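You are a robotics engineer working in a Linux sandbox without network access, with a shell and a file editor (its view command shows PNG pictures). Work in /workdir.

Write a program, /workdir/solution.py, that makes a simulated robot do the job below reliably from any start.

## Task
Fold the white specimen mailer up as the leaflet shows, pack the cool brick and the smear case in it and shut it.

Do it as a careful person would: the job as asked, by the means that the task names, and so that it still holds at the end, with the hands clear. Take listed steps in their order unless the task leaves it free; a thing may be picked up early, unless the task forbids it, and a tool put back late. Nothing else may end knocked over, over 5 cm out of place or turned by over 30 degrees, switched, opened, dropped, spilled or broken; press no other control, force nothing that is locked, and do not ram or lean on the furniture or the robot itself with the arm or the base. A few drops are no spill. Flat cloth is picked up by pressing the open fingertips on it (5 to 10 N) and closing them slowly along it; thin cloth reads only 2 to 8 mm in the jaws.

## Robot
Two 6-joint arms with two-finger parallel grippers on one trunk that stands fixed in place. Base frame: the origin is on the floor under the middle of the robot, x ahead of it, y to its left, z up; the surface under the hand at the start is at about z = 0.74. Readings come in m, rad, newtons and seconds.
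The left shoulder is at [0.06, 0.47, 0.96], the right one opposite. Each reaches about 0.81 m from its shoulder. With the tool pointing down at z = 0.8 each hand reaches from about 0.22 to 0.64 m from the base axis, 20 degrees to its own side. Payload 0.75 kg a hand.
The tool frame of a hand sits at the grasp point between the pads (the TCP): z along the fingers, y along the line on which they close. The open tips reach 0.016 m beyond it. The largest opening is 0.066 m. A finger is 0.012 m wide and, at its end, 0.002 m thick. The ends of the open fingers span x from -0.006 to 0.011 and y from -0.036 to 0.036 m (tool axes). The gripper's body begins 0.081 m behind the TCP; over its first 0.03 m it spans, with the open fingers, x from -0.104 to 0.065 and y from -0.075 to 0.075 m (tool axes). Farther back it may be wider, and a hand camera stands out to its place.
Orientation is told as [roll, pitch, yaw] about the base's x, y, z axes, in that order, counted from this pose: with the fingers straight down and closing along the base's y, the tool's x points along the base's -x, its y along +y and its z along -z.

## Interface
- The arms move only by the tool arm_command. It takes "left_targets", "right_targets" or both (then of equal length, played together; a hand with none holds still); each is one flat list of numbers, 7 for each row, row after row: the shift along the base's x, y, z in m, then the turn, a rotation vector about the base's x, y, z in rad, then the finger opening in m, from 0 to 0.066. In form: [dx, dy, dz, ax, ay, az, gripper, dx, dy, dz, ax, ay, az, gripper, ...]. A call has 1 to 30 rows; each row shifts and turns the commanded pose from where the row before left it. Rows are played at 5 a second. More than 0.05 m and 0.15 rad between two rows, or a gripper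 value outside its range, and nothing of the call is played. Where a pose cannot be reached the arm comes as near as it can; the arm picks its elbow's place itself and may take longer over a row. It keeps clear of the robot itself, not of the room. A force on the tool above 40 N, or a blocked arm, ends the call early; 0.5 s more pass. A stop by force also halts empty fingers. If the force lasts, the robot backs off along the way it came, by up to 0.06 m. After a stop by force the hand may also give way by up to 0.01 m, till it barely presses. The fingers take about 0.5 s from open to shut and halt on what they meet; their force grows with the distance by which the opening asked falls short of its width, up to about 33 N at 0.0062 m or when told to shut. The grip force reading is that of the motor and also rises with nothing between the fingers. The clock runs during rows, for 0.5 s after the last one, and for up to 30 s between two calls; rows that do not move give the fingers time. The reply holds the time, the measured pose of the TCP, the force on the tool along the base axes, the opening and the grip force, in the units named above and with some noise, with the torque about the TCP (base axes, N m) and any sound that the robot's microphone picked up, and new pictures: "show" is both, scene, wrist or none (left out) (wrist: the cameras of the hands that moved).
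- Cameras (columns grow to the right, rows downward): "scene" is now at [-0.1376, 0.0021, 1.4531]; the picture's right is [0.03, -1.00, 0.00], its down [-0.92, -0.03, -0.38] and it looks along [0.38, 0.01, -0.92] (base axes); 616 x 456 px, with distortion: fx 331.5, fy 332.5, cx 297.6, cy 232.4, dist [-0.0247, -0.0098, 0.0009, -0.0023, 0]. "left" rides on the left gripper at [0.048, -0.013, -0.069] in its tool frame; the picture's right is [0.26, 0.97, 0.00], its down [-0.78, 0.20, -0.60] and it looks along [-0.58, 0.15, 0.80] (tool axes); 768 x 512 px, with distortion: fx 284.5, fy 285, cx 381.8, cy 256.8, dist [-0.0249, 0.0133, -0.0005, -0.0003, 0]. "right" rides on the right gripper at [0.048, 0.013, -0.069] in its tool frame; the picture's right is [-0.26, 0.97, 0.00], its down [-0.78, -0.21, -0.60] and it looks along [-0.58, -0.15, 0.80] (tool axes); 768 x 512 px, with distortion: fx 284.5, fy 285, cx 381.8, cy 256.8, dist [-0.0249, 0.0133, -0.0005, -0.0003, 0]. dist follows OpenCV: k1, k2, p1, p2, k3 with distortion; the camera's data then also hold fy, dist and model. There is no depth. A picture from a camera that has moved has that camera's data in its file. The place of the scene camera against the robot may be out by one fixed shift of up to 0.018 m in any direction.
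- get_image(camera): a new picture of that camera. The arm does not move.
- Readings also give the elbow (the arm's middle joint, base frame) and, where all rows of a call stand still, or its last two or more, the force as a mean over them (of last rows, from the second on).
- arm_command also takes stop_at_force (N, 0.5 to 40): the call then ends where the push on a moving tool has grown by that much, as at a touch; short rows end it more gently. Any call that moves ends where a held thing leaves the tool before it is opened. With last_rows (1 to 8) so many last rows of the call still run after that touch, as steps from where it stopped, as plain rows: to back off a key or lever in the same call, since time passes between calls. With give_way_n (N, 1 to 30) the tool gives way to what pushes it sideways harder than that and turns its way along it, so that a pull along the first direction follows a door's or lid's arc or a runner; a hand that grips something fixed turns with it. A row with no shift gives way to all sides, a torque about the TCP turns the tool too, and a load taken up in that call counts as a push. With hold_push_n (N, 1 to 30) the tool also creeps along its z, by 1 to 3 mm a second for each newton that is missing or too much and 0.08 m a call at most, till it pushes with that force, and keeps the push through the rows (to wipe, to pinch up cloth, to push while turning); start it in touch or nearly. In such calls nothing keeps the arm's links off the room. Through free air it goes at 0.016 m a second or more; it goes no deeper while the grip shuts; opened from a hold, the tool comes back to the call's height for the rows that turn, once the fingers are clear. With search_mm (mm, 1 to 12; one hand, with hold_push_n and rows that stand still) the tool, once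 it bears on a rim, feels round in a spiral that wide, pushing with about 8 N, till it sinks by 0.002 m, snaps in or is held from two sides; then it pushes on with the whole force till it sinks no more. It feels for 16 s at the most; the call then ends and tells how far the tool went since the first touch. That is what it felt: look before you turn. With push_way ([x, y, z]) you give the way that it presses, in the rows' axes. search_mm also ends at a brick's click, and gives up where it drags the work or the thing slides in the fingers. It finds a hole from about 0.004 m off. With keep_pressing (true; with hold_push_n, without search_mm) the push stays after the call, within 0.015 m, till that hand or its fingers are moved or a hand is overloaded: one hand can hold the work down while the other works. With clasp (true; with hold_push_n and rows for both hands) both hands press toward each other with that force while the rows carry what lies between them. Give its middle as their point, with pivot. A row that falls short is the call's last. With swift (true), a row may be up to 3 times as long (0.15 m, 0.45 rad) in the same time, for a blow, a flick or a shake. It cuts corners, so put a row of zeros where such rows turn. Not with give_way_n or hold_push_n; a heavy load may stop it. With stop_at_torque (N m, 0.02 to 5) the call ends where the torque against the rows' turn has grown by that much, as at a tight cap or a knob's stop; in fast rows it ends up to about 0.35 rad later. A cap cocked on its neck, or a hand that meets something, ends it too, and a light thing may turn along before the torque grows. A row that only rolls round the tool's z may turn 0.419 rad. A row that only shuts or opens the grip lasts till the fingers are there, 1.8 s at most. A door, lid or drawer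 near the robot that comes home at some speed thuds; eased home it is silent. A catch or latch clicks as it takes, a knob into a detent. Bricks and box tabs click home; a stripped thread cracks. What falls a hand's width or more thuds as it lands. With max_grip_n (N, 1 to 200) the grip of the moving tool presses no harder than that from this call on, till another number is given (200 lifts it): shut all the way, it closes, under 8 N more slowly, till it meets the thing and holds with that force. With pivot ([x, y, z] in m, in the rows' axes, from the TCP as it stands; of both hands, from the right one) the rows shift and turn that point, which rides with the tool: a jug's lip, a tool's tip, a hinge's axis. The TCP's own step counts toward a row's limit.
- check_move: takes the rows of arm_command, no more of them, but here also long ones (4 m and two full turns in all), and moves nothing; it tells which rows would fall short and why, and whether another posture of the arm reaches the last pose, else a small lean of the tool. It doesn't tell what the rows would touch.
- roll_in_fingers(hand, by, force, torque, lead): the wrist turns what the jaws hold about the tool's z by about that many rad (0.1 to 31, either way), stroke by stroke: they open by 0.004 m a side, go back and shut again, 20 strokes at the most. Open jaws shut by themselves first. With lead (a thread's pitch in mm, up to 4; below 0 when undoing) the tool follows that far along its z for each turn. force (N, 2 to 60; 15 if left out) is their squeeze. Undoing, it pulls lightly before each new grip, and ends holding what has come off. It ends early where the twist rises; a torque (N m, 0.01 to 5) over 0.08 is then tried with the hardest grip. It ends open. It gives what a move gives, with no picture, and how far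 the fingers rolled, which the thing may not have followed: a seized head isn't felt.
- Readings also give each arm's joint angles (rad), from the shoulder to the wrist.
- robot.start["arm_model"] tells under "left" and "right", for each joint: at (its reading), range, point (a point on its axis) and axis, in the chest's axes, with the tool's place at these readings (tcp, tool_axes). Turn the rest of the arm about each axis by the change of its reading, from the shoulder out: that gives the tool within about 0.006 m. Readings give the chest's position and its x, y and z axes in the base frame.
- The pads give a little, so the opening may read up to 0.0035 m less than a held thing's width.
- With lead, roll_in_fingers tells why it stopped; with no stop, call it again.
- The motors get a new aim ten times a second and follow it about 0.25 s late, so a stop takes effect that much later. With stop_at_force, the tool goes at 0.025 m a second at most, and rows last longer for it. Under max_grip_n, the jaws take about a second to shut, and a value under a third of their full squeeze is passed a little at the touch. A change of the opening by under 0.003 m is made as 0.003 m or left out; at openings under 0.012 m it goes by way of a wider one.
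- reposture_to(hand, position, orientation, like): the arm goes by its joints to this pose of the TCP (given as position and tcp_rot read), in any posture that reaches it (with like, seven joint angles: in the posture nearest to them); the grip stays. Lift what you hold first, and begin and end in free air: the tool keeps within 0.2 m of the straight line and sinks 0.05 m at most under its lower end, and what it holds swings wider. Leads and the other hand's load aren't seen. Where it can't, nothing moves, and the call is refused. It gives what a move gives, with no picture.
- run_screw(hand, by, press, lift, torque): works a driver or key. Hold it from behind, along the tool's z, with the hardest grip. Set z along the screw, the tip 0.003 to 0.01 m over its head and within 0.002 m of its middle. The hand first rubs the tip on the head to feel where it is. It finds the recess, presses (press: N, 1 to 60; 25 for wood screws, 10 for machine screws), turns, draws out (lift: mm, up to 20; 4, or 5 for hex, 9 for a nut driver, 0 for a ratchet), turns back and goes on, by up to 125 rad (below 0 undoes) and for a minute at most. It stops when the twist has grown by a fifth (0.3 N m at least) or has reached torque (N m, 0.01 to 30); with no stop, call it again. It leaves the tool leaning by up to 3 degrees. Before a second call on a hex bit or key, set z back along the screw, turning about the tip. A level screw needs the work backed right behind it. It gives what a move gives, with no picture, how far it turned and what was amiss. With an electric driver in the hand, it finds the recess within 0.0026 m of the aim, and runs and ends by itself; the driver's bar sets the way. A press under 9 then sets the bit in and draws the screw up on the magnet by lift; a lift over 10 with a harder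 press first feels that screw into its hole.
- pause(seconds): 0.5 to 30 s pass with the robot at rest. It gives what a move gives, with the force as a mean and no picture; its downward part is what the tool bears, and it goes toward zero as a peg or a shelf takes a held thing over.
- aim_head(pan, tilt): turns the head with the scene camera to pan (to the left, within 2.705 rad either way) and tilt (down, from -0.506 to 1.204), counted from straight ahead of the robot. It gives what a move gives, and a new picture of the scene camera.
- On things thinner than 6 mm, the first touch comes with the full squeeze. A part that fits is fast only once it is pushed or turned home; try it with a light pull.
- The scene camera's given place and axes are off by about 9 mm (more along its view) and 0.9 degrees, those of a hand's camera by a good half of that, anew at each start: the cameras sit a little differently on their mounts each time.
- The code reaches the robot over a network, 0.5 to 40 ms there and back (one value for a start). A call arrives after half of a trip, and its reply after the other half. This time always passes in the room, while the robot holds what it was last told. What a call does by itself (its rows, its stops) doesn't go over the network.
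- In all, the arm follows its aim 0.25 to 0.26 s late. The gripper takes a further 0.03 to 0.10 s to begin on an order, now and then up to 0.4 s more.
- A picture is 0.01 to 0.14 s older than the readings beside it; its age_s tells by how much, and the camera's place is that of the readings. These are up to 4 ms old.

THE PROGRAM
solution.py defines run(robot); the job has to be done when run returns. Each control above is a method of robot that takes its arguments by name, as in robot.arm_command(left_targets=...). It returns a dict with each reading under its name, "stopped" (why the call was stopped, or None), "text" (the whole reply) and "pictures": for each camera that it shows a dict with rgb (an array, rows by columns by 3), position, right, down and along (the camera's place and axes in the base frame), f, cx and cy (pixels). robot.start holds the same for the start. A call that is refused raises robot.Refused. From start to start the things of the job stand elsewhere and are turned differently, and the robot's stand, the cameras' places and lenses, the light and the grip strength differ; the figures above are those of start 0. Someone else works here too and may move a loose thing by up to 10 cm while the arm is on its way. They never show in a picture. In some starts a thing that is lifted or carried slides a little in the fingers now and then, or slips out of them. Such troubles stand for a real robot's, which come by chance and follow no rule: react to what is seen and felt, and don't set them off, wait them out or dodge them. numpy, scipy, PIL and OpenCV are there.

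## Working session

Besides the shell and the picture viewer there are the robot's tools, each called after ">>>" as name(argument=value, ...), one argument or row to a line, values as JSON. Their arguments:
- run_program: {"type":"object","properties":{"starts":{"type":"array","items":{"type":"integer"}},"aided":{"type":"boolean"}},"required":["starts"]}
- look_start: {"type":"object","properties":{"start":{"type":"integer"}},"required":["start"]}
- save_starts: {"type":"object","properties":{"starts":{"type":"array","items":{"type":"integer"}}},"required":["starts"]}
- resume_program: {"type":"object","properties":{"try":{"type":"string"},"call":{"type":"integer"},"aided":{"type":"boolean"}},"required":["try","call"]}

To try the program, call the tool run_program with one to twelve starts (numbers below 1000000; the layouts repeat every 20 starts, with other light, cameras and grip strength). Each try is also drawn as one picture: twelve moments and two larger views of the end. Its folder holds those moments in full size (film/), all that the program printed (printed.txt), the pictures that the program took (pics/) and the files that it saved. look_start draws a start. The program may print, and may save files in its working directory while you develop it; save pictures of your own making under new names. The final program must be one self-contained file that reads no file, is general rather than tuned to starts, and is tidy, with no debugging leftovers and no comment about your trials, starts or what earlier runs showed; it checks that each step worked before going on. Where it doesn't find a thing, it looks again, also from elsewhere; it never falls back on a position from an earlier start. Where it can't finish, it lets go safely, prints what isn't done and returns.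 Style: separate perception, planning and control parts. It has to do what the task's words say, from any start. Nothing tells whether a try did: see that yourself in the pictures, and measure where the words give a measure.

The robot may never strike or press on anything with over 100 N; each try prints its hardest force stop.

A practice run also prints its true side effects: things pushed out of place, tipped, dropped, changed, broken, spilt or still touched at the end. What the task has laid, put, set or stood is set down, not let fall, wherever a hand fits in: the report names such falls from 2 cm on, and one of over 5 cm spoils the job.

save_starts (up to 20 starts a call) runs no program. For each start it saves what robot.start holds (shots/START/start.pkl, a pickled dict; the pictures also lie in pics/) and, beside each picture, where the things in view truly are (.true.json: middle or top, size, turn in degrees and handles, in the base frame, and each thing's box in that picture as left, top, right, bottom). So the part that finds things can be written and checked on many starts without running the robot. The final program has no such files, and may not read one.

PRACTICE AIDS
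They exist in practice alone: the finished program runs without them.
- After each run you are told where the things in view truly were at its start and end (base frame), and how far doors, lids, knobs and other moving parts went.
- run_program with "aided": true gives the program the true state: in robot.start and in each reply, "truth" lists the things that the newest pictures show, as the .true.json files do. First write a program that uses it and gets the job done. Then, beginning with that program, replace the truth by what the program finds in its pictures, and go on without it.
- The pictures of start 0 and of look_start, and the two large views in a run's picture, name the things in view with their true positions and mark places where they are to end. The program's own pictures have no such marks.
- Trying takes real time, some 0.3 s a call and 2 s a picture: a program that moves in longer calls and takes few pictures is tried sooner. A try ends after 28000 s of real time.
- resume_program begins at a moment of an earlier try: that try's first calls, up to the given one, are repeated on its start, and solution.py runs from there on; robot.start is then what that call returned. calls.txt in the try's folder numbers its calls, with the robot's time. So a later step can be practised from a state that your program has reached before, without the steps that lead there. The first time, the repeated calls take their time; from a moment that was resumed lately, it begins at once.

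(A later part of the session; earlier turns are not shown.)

>>> resume_program(
  try="runs/058_start12",
  call=255,
  aided=true,
)

```text
start 12: the program ran to its end; ended at 630 s after 28 calls; force stops 0; side effects: none; picture: runs/059_start12/film.png
truly, at the start (base frame, m): white specimen mailer middle [0.336, 0.004, 0.741], turned -88.0 degrees; cool brick middle [0.305, 0.377, 0.748], turned -115.0 degrees; white specimen mailer inside top [0.34, 0.004, 0.743], turned -88.0 degrees; smear case middle [0.434, -0.285, 0.748], turned 118.0 degrees; white specimen mailer left inner wall middle [0.328, 0.195, 0.741], turned to 0.0 degrees (shut 90.0, open 0.0); white specimen mailer left wall top middle [0.329, 0.164, 0.741], turned to 0.0 degrees (shut 90.0, open 0.0); white specimen mailer left outer wall middle [0.331, 0.131, 0.741], turned to -0.0 degrees (shut 90.0, open 0.0); white specimen mailer left back ear middle [0.415, 0.127, 0.741], turned to 0.0 degrees (shut 90.0, open 0.0); white specimen mailer left front ear middle [0.247, 0.12, 0.741], turned to -0.0 degrees (shut 90.0, open 0.0); white specimen mailer left lid wing middle [0.502, 0.119, 0.741], turned to 0.0 degrees (shut 90.0, open 0.0); white specimen mailer right front ear middle [0.257, -0.119, 0.741], turned to -0.0 degrees (shut 90.0, open 0.0); white specimen mailer back wall middle [0.421, 0.007, 0.741], turned to -0.0 degrees (shut 90.0, open 0.0); white specimen mailer right outer wall middle [0.341, -0.123, 0.741], turned to -0.0 degrees (shut 90.0, open 0.0); white specimen mailer front wall middle [0.251, 0.0, 0.741], turned to 0.0 degrees (shut 90.0, open 0.0); white specimen mailer right wall top middle [0.342, -0.156, 0.741], turned to 0.0 degrees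 (shut 90.0, open 0.0); white specimen mailer right inner wall middle [0.344, -0.188, 0.741], turned to 0.0 degrees (shut 90.0, open 0.0)
truly, at the end (base frame, m): white specimen mailer middle [0.402, 0.017, 0.741], turned -86.0 degrees; cool brick middle [0.305, 0.377, 0.748], turned -115.0 degrees; white specimen mailer inside top [0.406, 0.017, 0.743], turned -86.0 degrees; smear case middle [0.363, -0.47, 0.748], turned -180.0 degrees; white specimen mailer left inner wall middle [0.389, 0.208, 0.742], turned to 0.3 degrees (shut 90.0, open 0.0); white specimen mailer left wall top middle [0.391, 0.176, 0.742], turned to 0.2 degrees (shut 90.0, open 0.0); white specimen mailer left lid wing middle [0.48, 0.13, 0.849], turned to -0.0 degrees (shut 90.0, open 0.0); white specimen mailer left front ear middle [0.363, 0.109, 0.77], turned to 89.7 degrees (shut 90.0, open 0.0); white specimen mailer left outer wall middle [0.394, 0.144, 0.742], turned to 0.1 degrees (shut 90.0, open 0.0); white specimen mailer left back ear middle [0.429, 0.113, 0.77], turned to 90.7 degrees (shut 90.0, open 0.0); white specimen mailer right wall top middle [0.408, -0.078, 0.801], turned to 69.9 degrees (shut 90.0, open 0.0); white specimen mailer right lid wing middle [0.492, -0.086, 0.85], turned to 5.5 degrees (shut 90.0, open 0.0); white specimen mailer right front ear middle [0.375, -0.08, 0.77], turned to 89.5 degrees (shut 90.0, open 0.0); white specimen mailer right outer wall middle [0.408, -0.082, 0.771], turned to 89.8 degrees (shut 90.0, open 0.0); white specimen mailer right inner wall middle [0.408, -0.074, 0.773], turned to 108.0 degrees (shut 90.0, open 0.0); white specimen mailer tuck flap middle [0.523, 0.024, 0.92], turned to -0.0 degrees (shut 90.0, open 0.0)
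truly, parts that move: white specimen mailer left inner wall turns from 90 (shut) to 0 (open) degrees: 0 at the start, 0 to 0.3 on the way, 0.3 at the end; white specimen mailer left wall top turns from 90 (shut) to 0 (open) degrees: 0 at the start, 0 to 0.2 on the way, 0.2 at the end; white specimen mailer left outer wall turns from 90 (shut) to 0 (open) degrees: -0 at the start, -0 to 0.9 on the way, 0.1 at the end; white specimen mailer left back ear turns from 90 (shut) to 0 (open) degrees: 0 at the start, 0 to 90.9 on the way, 90.7 at the end; white specimen mailer left front ear turns from 90 (shut) to 0 (open) degrees: -0 at the start, -0 to 90 on the way, 89.7 at the end; white specimen mailer left lid wing turns from 90 (shut) to 0 (open) degrees: 0 at the start, 0 to 0 on the way, -0 at the end; white specimen mailer right front ear turns from 90 (shut) to 0 (open) degrees: -0 at the start, -0 to 90.2 on the way, 89.5 at the end; white specimen mailer back wall turns from 90 (shut) to 0 (open) degrees: -0 at the start, -0 to 87.6 on the way, 86.9 at the end
box [403.1  17. ] 3.9
#261 look  [  0.4 -21.   40.2] F[0. 2. 0.] w65.9 back=86.9 front=86.9 LBE=90.7 LFE=89.7 lid=-24.1 RFE=89.5 RI=108.9 RO=89.8 RT=69.6 RW=5.5 n12 [402, 17, 741] -86.0 
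#266 5  [  0.7 -91.3  63.7] F[-5. -5.  6.] w0.0 RBE=89.5 n12 [402, 17, 741] -86.0 
 []
#269 10  [  0.6 -91.5  63.5] F[ 3.  4. 16.] w0.0  n12 [402, 17, 742] -86.0 
 []
#272 16  [  0.4 -92.8  63.6] F[-0.  0. 20.] w0.0 RI=108.0 n12 [402, 17, 743] -86.0 1
 []
#275 24  [  0.5 -92.4  63.4] F[ 0.  1. 31.] w0.0 RT=70.5 n12 [402, 17, 742] -86.0 1
#277 off  [  1.8 -90.7  91.7] F[ 0.  0. -3.] w0.0  n12 [402, 17, 741] -86.0 
#279 later  [  1.9 -90.6  92. ] F[ 1.  1. -2.] w0.0  n12 [402, 17, 741] -86.0 
#282 look  [ -1.8 -19.   37. ] F[1. 1. 2.] w65.9  n12 [402, 17, 741] -86.0
```

```bash
cd /workdir && ls runs/059_start12/pics | tail -12; python3 - <<'EOF'
import cv2,glob,numpy as np
fs=sorted(glob.glob('/workdir/runs/059_start12/v_*look*.jpg')); im=cv2.imread(fs[-1])
l=cv2.imread('/workdir/start0/pics/000_scene.png')
cv2.imwrite('/tmp/a.png',cv2.resize(im,None,fx=1.7,fy=1.7,interpolation=cv2.INTER_CUBIC))
EOF
```

```text
325_right.json
325_right.png
328_right.json
328_right.png
331_right.json
331_right.png
334_right.json
334_right.png
336_right.json
336_right.png
339_right.json
339_right.png
```

View /tmp/a.png

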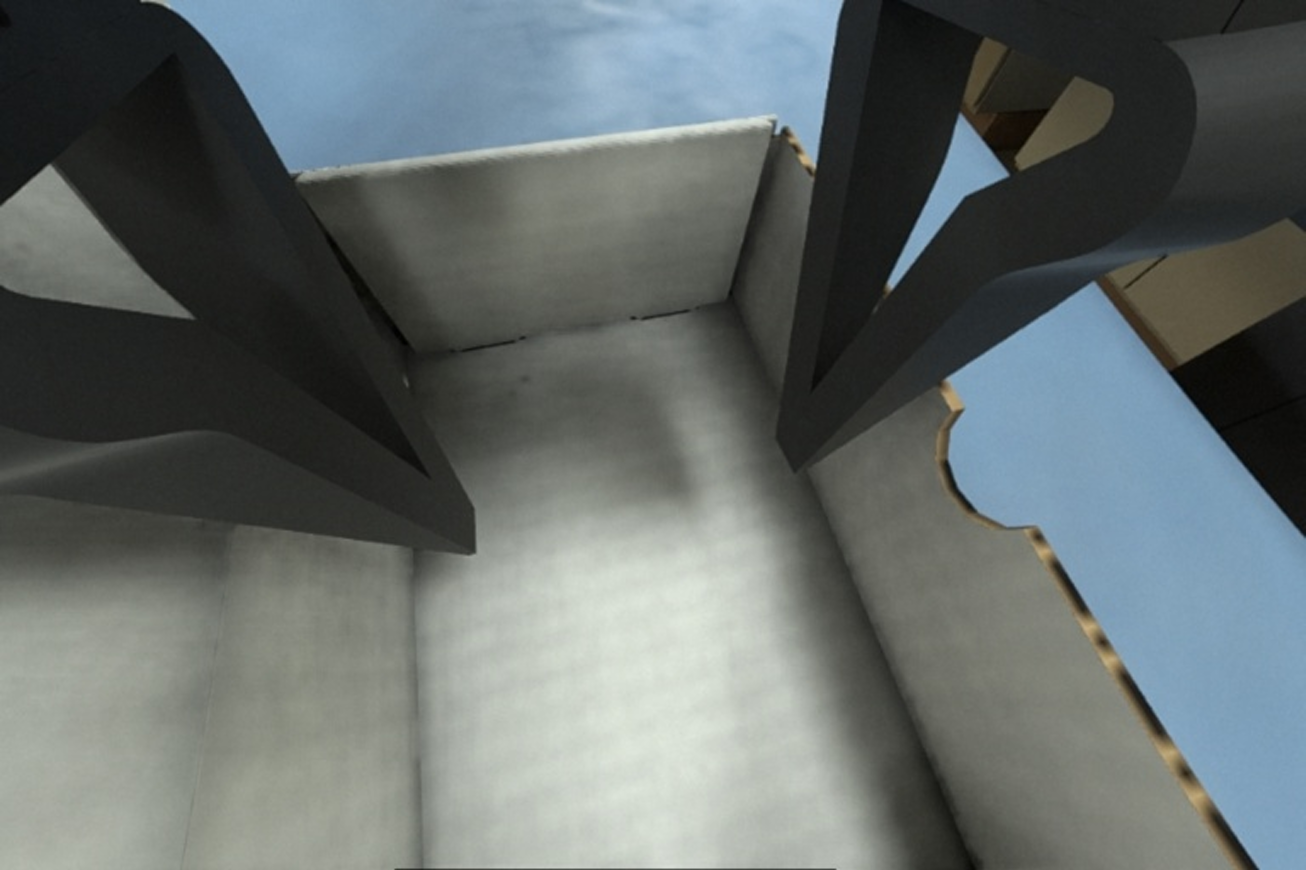

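```bash
cd /workdir && ls && wc -l src/*.py dev/*.py && cat src/a_geometry.py
```

```text
dev
pics
runs
shots
solution.py
src
src_old1
start0
  290 src/a_geometry.py
  224 src/b_perception.py
  204 src/c_control.py
  221 src/d_plan.py
  127 src/e_job.py
  262 src/f_fold.py
   20 dev/base0.py
   14 dev/cam0.py
   66 dev/clear.py
   76 dev/dry.py
   67 dev/fit0.py
   16 dev/kin0.py
   33 dev/kin1.py
  148 dev/lib.py
   12 dev/sheet.py
 1780 total
"""Folds the specimen mailer, packs the cool brick and the smear case, and shuts the lid."""
from functools import lru_cache

import cv2
import numpy as np
from scipy.optimize import least_squares
from scipy.spatial import ConvexHull
from scipy.spatial.transform import Rotation

# ======================================================================================
# Geometry: frames, the arms, the hands and the mailer
# ======================================================================================

MM = 0.001
HANDS = ("left", "right")
SIDE = {"left": 1, "right": -1}
OTHER = {"left": "right", "right": "left"}
TABLE_Z = 0.74
OPEN = 0.066
TIP = np.array([3.5 * MM, 0, 16.5 * MM])
TIP_EDGES, TIP_THICKNESS = (-2 * MM, 9 * MM), 1.5 * MM


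class Unfinished(Exception):
    """A step of the job could not be done."""


def mm(*values):
    return np.array(values, float) * MM


def rot_x(a):
    c, s = np.cos(a), np.sin(a)
    return np.array([[1.0, 0, 0], [0, c, -s], [0, s, c]])


def rot_y(a):
    c, s = np.cos(a), np.sin(a)
    return np.array([[c, 0, s], [0, 1.0, 0], [-s, 0, c]])


def rot_z(a):
    c, s = np.cos(a), np.sin(a)
    return np.array([[c, -s, 0], [s, c, 0], [0, 0, 1.0]])


def rot_vec(v):
    return cv2.Rodrigues(np.asarray(v, float))[0]


def vec_rot(matrix):
    return Rotation.from_matrix(matrix).as_rotvec()


def unit(v):
    v = np.asarray(v, float)
    return v / np.linalg.norm(v)


def wrap(angle):
    return (angle + np.pi) % (2 * np.pi) - np.pi


class Pose:
    """A rigid placement: rotation matrix R and position p."""

    def __init__(self, p=(0, 0, 0), R=None):
        self.p = np.array(p, float)
        self.R = np.eye(3) if R is None else np.array(R, float)

    def __matmul__(self, other):
        if isinstance(other, Pose):
            return Pose(self.p + self.R @ other.p, self.R @ other.R)
        return np.asarray(other, float) @ self.R.T + self.p

    def inverse(self):
        return Pose(-self.R.T @ self.p, self.R.T)

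    def shifted(self, by):
        return Pose(self.p + by, self.R)

    def toward(self, other, share):
        turn = vec_rot(other.R @ self.R.T)
        return Pose(self.p + share * (other.p - self.p), rot_vec(share * turn) @ self.R)

    def gap(self, other):
        """Distance and angle to another pose."""
        return np.linalg.norm(other.p - self.p), np.linalg.norm(vec_rot(other.R @ self.R.T))


def nudge(six):
    """The small pose change given by a rotation vector and a shift."""
    return Pose(six[3:6], rot_vec(six[:3]))


def table_pose(x, y, yaw, z=TABLE_Z):
    return Pose((x, y, z), rot_z(yaw))


def yaw_of(pose):
    return np.arctan2(pose.R[1, 0], pose.R[0, 0])


# ---- the arms ----

FINGERS_DOWN = np.diag([-1.0, 1.0, -1.0])
UPPER_ARM, FOREARM, WRIST_TO_TCP = np.array([0.05955, 0, 0.3]), 0.3, 0.2
JOINT_RANGE = np.array([[-3.054, 3.054], [-1.815, 1.221], [0.035, 3.106],
                        [-3.054, 3.054], [-1.832, 2.199], [-3.054, 3.054]])


def shoulder(hand):
    return np.array([0.06, 0.47 * SIDE[hand], 0.96])


def arm_chain(hand, q):
    """Tool pose, and a point on each joint's axis with that axis, at joint angles q."""
    s = -SIDE[hand]
    waist = rot_z(s * q[0])
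    upper = waist @ rot_y(q[1])
    fore = upper @ rot_y(q[2])
    rolled = fore @ rot_z(s * q[3])
    tool = rolled @ rot_y(q[4]) @ rot_z(s * q[5])
    root = shoulder(hand)
    elbow = root + upper @ UPPER_ARM
    wrist = elbow + FOREARM * fore[:, 2]
    points = np.array([root, root, elbow, wrist, wrist, wrist])
    axes = np.array([(0, 0, s), waist[:, 1], waist[:, 1], s * fore[:, 2], rolled[:, 1], s * tool[:, 2]])
    return Pose(wrist + WRIST_TO_TCP * tool[:, 2], tool), points, axes


def forward(hand, q):
    return arm_chain(hand, q)[0]


def inverse(hand, pose, like=None):
    """Elbow-up joint angles for a tool pose, with the wrist posture nearest to `like`; None if too far."""
    s = -SIDE[hand]
    wrist = pose.p - WRIST_TO_TCP * pose.R[:, 2] - shoulder(hand)
    upper, bend = np.linalg.norm(UPPER_ARM), np.arctan2(UPPER_ARM[0], UPPER_ARM[2])
    cosine = (wrist @ wrist - upper ** 2 - FOREARM ** 2) / (2 * upper * FOREARM)
    if abs(cosine) > 1:
        return None
    heading, elbow = np.arctan2(wrist[1], wrist[0]), np.arccos(cosine)
    lift = (np.arctan2(np.hypot(wrist[0], wrist[1]), wrist[2]) - bend
            - np.arctan2(FOREARM * np.sin(elbow), upper + FOREARM * cosine))
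    rest = (rot_z(heading) @ rot_y(lift + elbow + bend)).T @ pose.R
    roll, pitch = np.arctan2(rest[1, 2], rest[0, 2]), np.arccos(np.clip(rest[2, 2], -1, 1))
    spin = np.arctan2(rest[2, 1], -rest[2, 0])
    plain = np.array([s * heading, lift, elbow + bend, s * roll, pitch, s * spin])
    if like is None:
        return plain
    flipped = np.r_[plain[:3], wrap(plain[3] + np.pi), -pitch, wrap(plain[5] + np.pi)]
    return min(plain, flipped, key=lambda q: np.abs(q - like).sum())


def joint_margin(q):
    return min((q - JOINT_RANGE[:, 0]).min(), (JOINT_RANGE[:, 1] - q).min())


def weight_torques(hand, q):
    """Rough torque of the arm's own weight about each joint."""
    tool, points, axes = arm_chain(hand, q)
    lumps = ((0.8, (points[1] + points[2]) / 2, 1), (0.9, (points[2] + points[4]) / 2, 2),
             (0.9, (points[4] + tool.p) / 2, 5))
    torques = np.zeros(6)
    for mass, centre, last in lumps:
        arm = centre - points[:last + 1]
        torques[:last + 1] += 9.8 * mass * (arm[:, 0] * axes[:last + 1, 1] - arm[:, 1] * axes[:last + 1, 0])
    return torques


def jacobian(hand, q, point=(0, 0, 0)):
    """Speed of a point of the tool (three rows) and turn of the tool (three rows) for each joint."""
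    tool, points, axes = arm_chain(hand, q)
    return np.vstack([np.cross(axes, tool @ point - points).T, axes.T])


# ---- the mailer: u runs from the front wall to the lid, v to the left, w up ----

CARD = 2.8 * MM
BASE_U, BASE_V = 56.5 * MM, 98.2 * MM
EAR_V, TOP_V, INNER_V, INNER_END = 94.8 * MM, 156.4 * MM, 163.1 * MM, 220.4 * MM
LID_U, TUCK_U, TUCK_END, WING_V = 114.4 * MM, 224.4 * MM, 276.9 * MM, 87.2 * MM


class Panel:
    """One flat piece of the blank: its outline (mm), and the crease that joins it to its parent."""

    def __init__(self, parent, pivot, axis, outline):
        self.parent = parent
        self.pivot = np.array([pivot[0], pivot[1], CARD / 2])
        self.axis = np.array([axis[0], axis[1], 0.0])
        points = np.array(outline, float) * MM
        ahead = np.roll(points, -1, 0)
        anticlockwise = (points[:, 0] * ahead[:, 1] - points[:, 1] * ahead[:, 0]).sum() > 0
        self.outline = points if anticlockwise else points[::-1]


def blank_panels():
    def both_sides(half):
        return half + [(u, -v) for u, v in half[::-1]]

    def both_ends(half):
        return half + [(-u, v) for u, v in half[::-1]]

    ear = [(59.5, 94.8), (59.5, 144.3), (63.5, 148.2), (96.7, 148.2), (110.8, 123.1), (112.6, 94.8)]
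    wing = [(117.2, 87.2), (118.8, 96), (122.6, 104), (129, 112), (137.8, 120), (149.6, 128.4),
            (163.7, 136.6), (200.9, 136.6), (218.4, 87.2)]
    panels = {
        "base": Panel(None, (0, 0), (1, 0), both_sides([(-56.5, 98.2), (56.5, 98.2)])),
        "front": Panel("base", (-BASE_U, 0), (0, 1), both_sides(
            [(-104.2, 3), (-107.5, 8.3), (-114.7, 11), (-114.7, 96.3), (-56.5, 96.3)])),
        "back": Panel("base", (BASE_U, 0), (0, -1), both_sides([(56.5, 96.3), (114.4, 96.3)])),
        "lid": Panel("back", (LID_U, 0), (0, -1), both_sides([(114.4, 88.3), (224.4, 88.3)])),
        "tuck": Panel("lid", (TUCK_U, 0), (0, -1), both_sides(
            [(224.4, 82.7), (255, 82.7), (263.5, 81), (270.5, 76.3), (275.2, 69.3), (276.9, 61)])),
    }
    for side, s in SIDE.items():
        def add(name, parent, v, outline):
            panels[f"{side} {name}"] = Panel(parent, (0, s * v), (s, 0), [(a, s * b) for a, b in outline])

        add("front ear", "front", EAR_V, [(-u, v) for u, v in ear])
        add("back ear", "back", EAR_V, ear)
        add("wing", "lid", WING_V, wing)
        add("outer", "base", BASE_V, both_ends([(58, 98.2), (58, 156.4)]))
        add("top", f"{side} outer", TOP_V, both_ends([(54, 156.4), (54, 163.1)]))
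        add("inner", f"{side} top", INNER_V, both_ends([(54, 163.1), (50.8, 220.4)]))
    return panels


PANELS = blank_panels()
CREASES = [name for name in PANELS if name != "base"]


def panel_poses(angles):
    """Where each panel is in the mailer's frame, for crease angles in degrees (flat where not given)."""
    poses = {"base": Pose()}
    for name in CREASES:
        panel = PANELS[name]
        turn = rot_vec(panel.axis * np.radians(angles.get(name, 0.0)))
        poses[name] = poses[panel.parent] @ Pose(panel.pivot - turn @ panel.pivot, turn)
    return poses


def inside_polygon(outline, points):
    a, b = outline[None], np.roll(outline, -1, 0)[None]
    x, y = points[:, :1], points[:, 1:2]
    straddles = (a[..., 1] > y) != (b[..., 1] > y)
    crossing = a[..., 0] + (y - a[..., 1]) * (b[..., 0] - a[..., 0]) / (b[..., 1] - a[..., 1] + 1e-12)
    return (straddles & (x < crossing)).sum(1) % 2 == 1


@lru_cache(None)
def panel_points(name):
    """Points spread over a panel and along its outline, halfway through the card."""
    outline = PANELS[name].outline
    low, high = outline.min(0) + 5 * MM, outline.max(0)
    grid = np.mgrid[low[0]:high[0]:12 * MM, low[1]:high[1]:12 * MM].reshape(2, -1).T
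    rim = [np.linspace(a, b, int(np.linalg.norm(b - a) / (6 * MM)) + 2)[1:]
           for a, b in zip(outline, np.roll(outline, -1, 0))]
    points = np.vstack([grid[inside_polygon(outline, grid)], *rim])
    return np.c_[points, np.full(len(points), CARD / 2)]


class Mailer:
    """The mailer's pose on the table and the angles of its creases."""

    def __init__(self, pose, angles=None):
        self.pose = pose
        self.angles = {**dict.fromkeys(CREASES, 0.0), **(angles or {})}

    def bent(self, angles):
        return Mailer(self.pose, {**self.angles, **angles})

    def panels(self):
        return {name: self.pose @ pose for name, pose in panel_poses(self.angles).items()}

    def points(self):
        return np.vstack([pose @ panel_points(name) for name, pose in self.panels().items()])


class Item:
    """A flat block to be packed; the x axis of its pose runs along its length."""

    def __init__(self, name, size):
        self.name, self.size, self.pose = name, size, None

    def points(self):
        return self.pose @ (np.mgrid[-0.5:0.5:9j, -0.5:0.5:5j, 1:1:1j].reshape(3, -1).T * self.size)
```

```bash
cd /workdir && cat src/c_control.py
```

```text
# ======================================================================================
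# Control
# ======================================================================================

MOVING_JOINTS = [0, 1, 3, 4, 5, 6]


class Arm:
    """One soft arm: where it is, what it was last told, and how far its joints trail their command."""

    SAG = np.array([0, 2.6, 2.0, 0, 3.0, 0]) * 1e-3            # rad for each N m of weight
    DRAG = np.array([2.5, 3.2, 4.0, 2.6, 3.6, 3.2]) * 1e-3     # rad, against the joint's motion
    STIFFNESS = np.array([60.0, 260, 210, 30, 60, 10])         # N m for each rad
    GIVE = 0.2                                                 # share of the strain that the joints really move
    DRAG_BY_LOAD = np.array([0, 1.4, 1.05, 0, 0, 0]) * 1e-3

    def __init__(self, hand, reply):
        self.hand = hand
        self.read(reply)
        self.aim = self.reading
        self.grip = OPEN
        self.sense = np.zeros(6)
        self.restart()

    def read(self, reply):
        def value(name):
            return np.array(reply[f"{self.hand}_{name}"], float)

        self.reading = Pose(value("position"), Rotation.from_euler("xyz", value("tcp_rot")).as_matrix() @ FINGERS_DOWN)
        coarse = value("joint angles")[MOVING_JOINTS]
        off = forward(self.hand, coarse)
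        error = np.r_[(self.reading.p - off.p) / 0.1e-3, vec_rot(self.reading.R @ off.R.T) / 0.5e-3]
        slopes = jacobian(self.hand, coarse) / np.array([0.1e-3] * 3 + [0.5e-3] * 3)[:, None]
        self.joints = coarse + np.linalg.solve(slopes.T @ slopes + np.eye(6) / 1.5e-3 ** 2, slopes.T @ error)
        self.width, self.force = float(value("width")), value("contact_force")

    def lead(self, q, sense):
        """How far the command must be ahead of joint angles q that are moving in that sense."""
        load = weight_torques(self.hand, q)
        return -self.SAG * load + (self.DRAG + self.DRAG_BY_LOAD * np.abs(load)) * sense

    def commands(self, joint_path, pushes):
        """The aims that make the joints follow the path while the fingertips push with the given forces."""
        aims = []
        self.travel = np.zeros(6)
        for q, push in zip(joint_path, pushes):
            strain = jacobian(self.hand, q, TIP)[:3].T @ push / self.STIFFNESS
            moved = q + self.GIVE * strain - self.turning_point
            going = (np.abs(moved) > 1.2e-3) | (moved * self.sense > 0)
            sense = np.where(going, np.sign(moved), self.sense)
            self.travel = np.where(sense == self.sense, self.travel, 0) + np.abs(moved) * going
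            self.turning_point, self.sense = self.turning_point + moved * going, sense
            aims.append(forward(self.hand, q + self.lead(q, self.sense) + strain))
            self.goal, self.push = q, np.array(push, float)
        return aims

    def restart(self):
        """Plans the next move from where the arm is, not from where it was sent."""
        self.goal, self.turning_point, self.push = self.joints, self.joints, np.zeros(3)

    def learn(self):
        """After a move through free air, corrects the record of the command by where the arm came to rest."""
        told = inverse(self.hand, self.aim, self.joints)
        implied = self.joints + self.lead(self.joints, self.sense)
        if told is None or abs(self.joints[4]) < 0.15:
            self.aim = self.aim.toward(forward(self.hand, implied), 0.5)
        else:
            missed = implied - told
            trust = np.where((self.travel > 6e-3) | (np.abs(missed) > 0.012), 0.85, 0.4)
            self.aim = forward(self.hand, told + trust * missed)
        self.restart()


class Rig:
    """The robot's two arms and its cameras, in true coordinates."""

    def __init__(self, robot):
        self.robot = robot
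        self.reply = robot.start
        self.calibration = Calibration()
        self.arms = {hand: Arm(hand, robot.start) for hand in HANDS}
        self.sounds = ""

    def take(self, reply):
        self.reply = reply
        for arm in self.arms.values():
            arm.read(reply)

    def joints(self, hand):
        return self.arms[hand].joints + self.calibration.offsets(hand)

    def tool(self, hand):
        return forward(hand, self.joints(hand))

    def goal(self, hand):
        return forward(hand, self.arms[hand].goal + self.calibration.offsets(hand))

    def look(self, camera):
        picture = self.robot.get_image(camera=camera)["pictures"][camera]
        arm = self.arms.get(camera)
        view = View(camera, picture, arm.joints, arm.reading) if arm else View(camera, picture)
        view.pose = self.calibration.camera_pose(view)
        return view

    def solve_path(self, hand, poses):
        path, q = [], self.joints(hand)
        for pose in poses:
            q = inverse(hand, pose, q)
            if q is None or joint_margin(q - self.calibration.offsets(hand)) < 0.02:
                raise Unfinished(f"the {hand} hand cannot reach {np.round(pose.p, 3)}")
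            path.append(q)
        return path

    def play(self, joint_paths, grips=None, free=True, pushes=None, **options):
        """Plays paths of true joint angles, one entry a row; `grips` holds an opening or one for each row."""
        count = max(len(path) for path in joint_paths.values())
        rows = {}
        for hand, path in joint_paths.items():
            arm = self.arms[hand]
            path = [q - self.calibration.offsets(hand) for q in path]
            grip = np.atleast_1d((grips or {}).get(hand, arm.grip))
            aims = arm.commands(path, np.broadcast_to((pushes or {}).get(hand, np.zeros(3)), (len(path), 3)))
            rows[hand] = [(aims[min(k, len(aims) - 1)], grip[min(k, len(grip) - 1)]) for k in range(count)]
        rows = self.within_limits(rows)
        for first in range(0, len(next(iter(rows.values()))), 30):
            if not self.send({hand: part[first:first + 30] for hand, part in rows.items()}, options):
                return False
        if free is not False:
            for hand in (joint_paths if free is True else free):
                self.arms[hand].learn()
        return True

    def within_limits(self, rows):
        """Splits rows that are too long for the robot."""
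        split = {hand: [] for hand in rows}
        before = {hand: self.arms[hand].aim for hand in rows}
        for step in zip(*rows.values()):
            step = dict(zip(rows, step))
            parts = max(int(np.max(np.divide(before[hand].gap(aim), (0.048, 0.145)))) + 1
                        for hand, (aim, _) in step.items())
            for hand, (aim, grip) in step.items():
                split[hand] += [(before[hand].toward(aim, (k + 1) / parts), grip) for k in range(parts)]
                before[hand] = aim
        return split

    def send(self, rows, options):
        targets = {}
        for hand, part in rows.items():
            arm, flat = self.arms[hand], []
            for aim, grip in part:
                arm.grip = float(np.clip(grip, 0, OPEN))
                flat += [*(aim.p - arm.aim.p), *vec_rot(aim.R @ arm.aim.R.T), arm.grip]
                arm.aim = aim
            targets[f"{hand}_targets"] = [float(x) for x in flat]
        self.take(self.robot.arm_command(show="none", **targets, **options))
        text = self.reply["text"]
        for hand in rows:
            if self.reply["stopped"] or f"{hand} hand out of reach" in text:
                self.arms[hand].aim, self.arms[hand].sense = self.arms[hand].reading, np.zeros(6)
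                self.arms[hand].restart()
        return not self.reply["stopped"] and "out of reach" not in text

    def follow(self, paths, grips=None, step=4 * MM, free=False, pushes=None, **options):
        """Leads the hands in straight lines through their lists of poses, in step with each other.

        `grips` and `pushes` hold one value for a hand, or one for each of its poses.
        """
        count = max(len(path) for path in paths.values())

        def padded(values):
            return list(values) + [values[-1]] * (count - len(values))

        knots = {hand: [(self.goal(hand), self.arms[hand].grip, self.arms[hand].push)] + list(zip(
            padded(path), padded(np.atleast_1d((grips or {}).get(hand, self.arms[hand].grip))),
            padded(np.reshape((pushes or {}).get(hand, np.zeros(3)), (-1, 3))))) for hand, path in paths.items()}
        dense = {hand: [] for hand in paths}
        for k in range(count):
            parts = max(int(np.max(np.divide(own[k][0].gap(own[k + 1][0]), (step, min(0.13, 9 * step))))) + 1
                        for own in knots.values())
            for hand, own in knots.items():
                (pose, grip, push), (next_pose, next_grip, next_push) = own[k:k + 2]
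                dense[hand] += [(pose.toward(next_pose, s), grip + s * (next_grip - grip), push + s * (next_push - push))
                                for s in np.arange(1, parts + 1) / parts]
        return self.play({hand: self.solve_path(hand, [row[0] for row in rows]) for hand, rows in dense.items()},
                         {hand: [row[1] for row in rows] for hand, rows in dense.items()}, free,
                         {hand: [row[2] for row in rows] for hand, rows in dense.items()}, **options)

    def swing(self, hand, joint_path, opening):
        """Swings a hand through free air along a path of joint angles, easing into its end."""
        tail = [joint_path[-2] + share * (joint_path[-1] - joint_path[-2]) for share in (0.7, 1.0)]
        return self.play({hand: joint_path[1:-1] + tail}, {hand: opening})

    def settle(self, goals, tolerance=1.2 * MM, tries=3):
        """Creeps the last millimetres to the goals in free air."""
        for _ in range(tries):
            off = {hand: goal for hand, goal in goals.items() if self.tool(hand).gap(goal)[0] > tolerance}
            if not off:
                break
            self.follow({hand: [goal] for hand, goal in off.items()}, step=2 * MM, free=True)

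    def grip(self, openings, rows=3, **options):
        self.send({hand: [(self.arms[hand].aim, width)] * rows for hand, width in openings.items()}, options)
```

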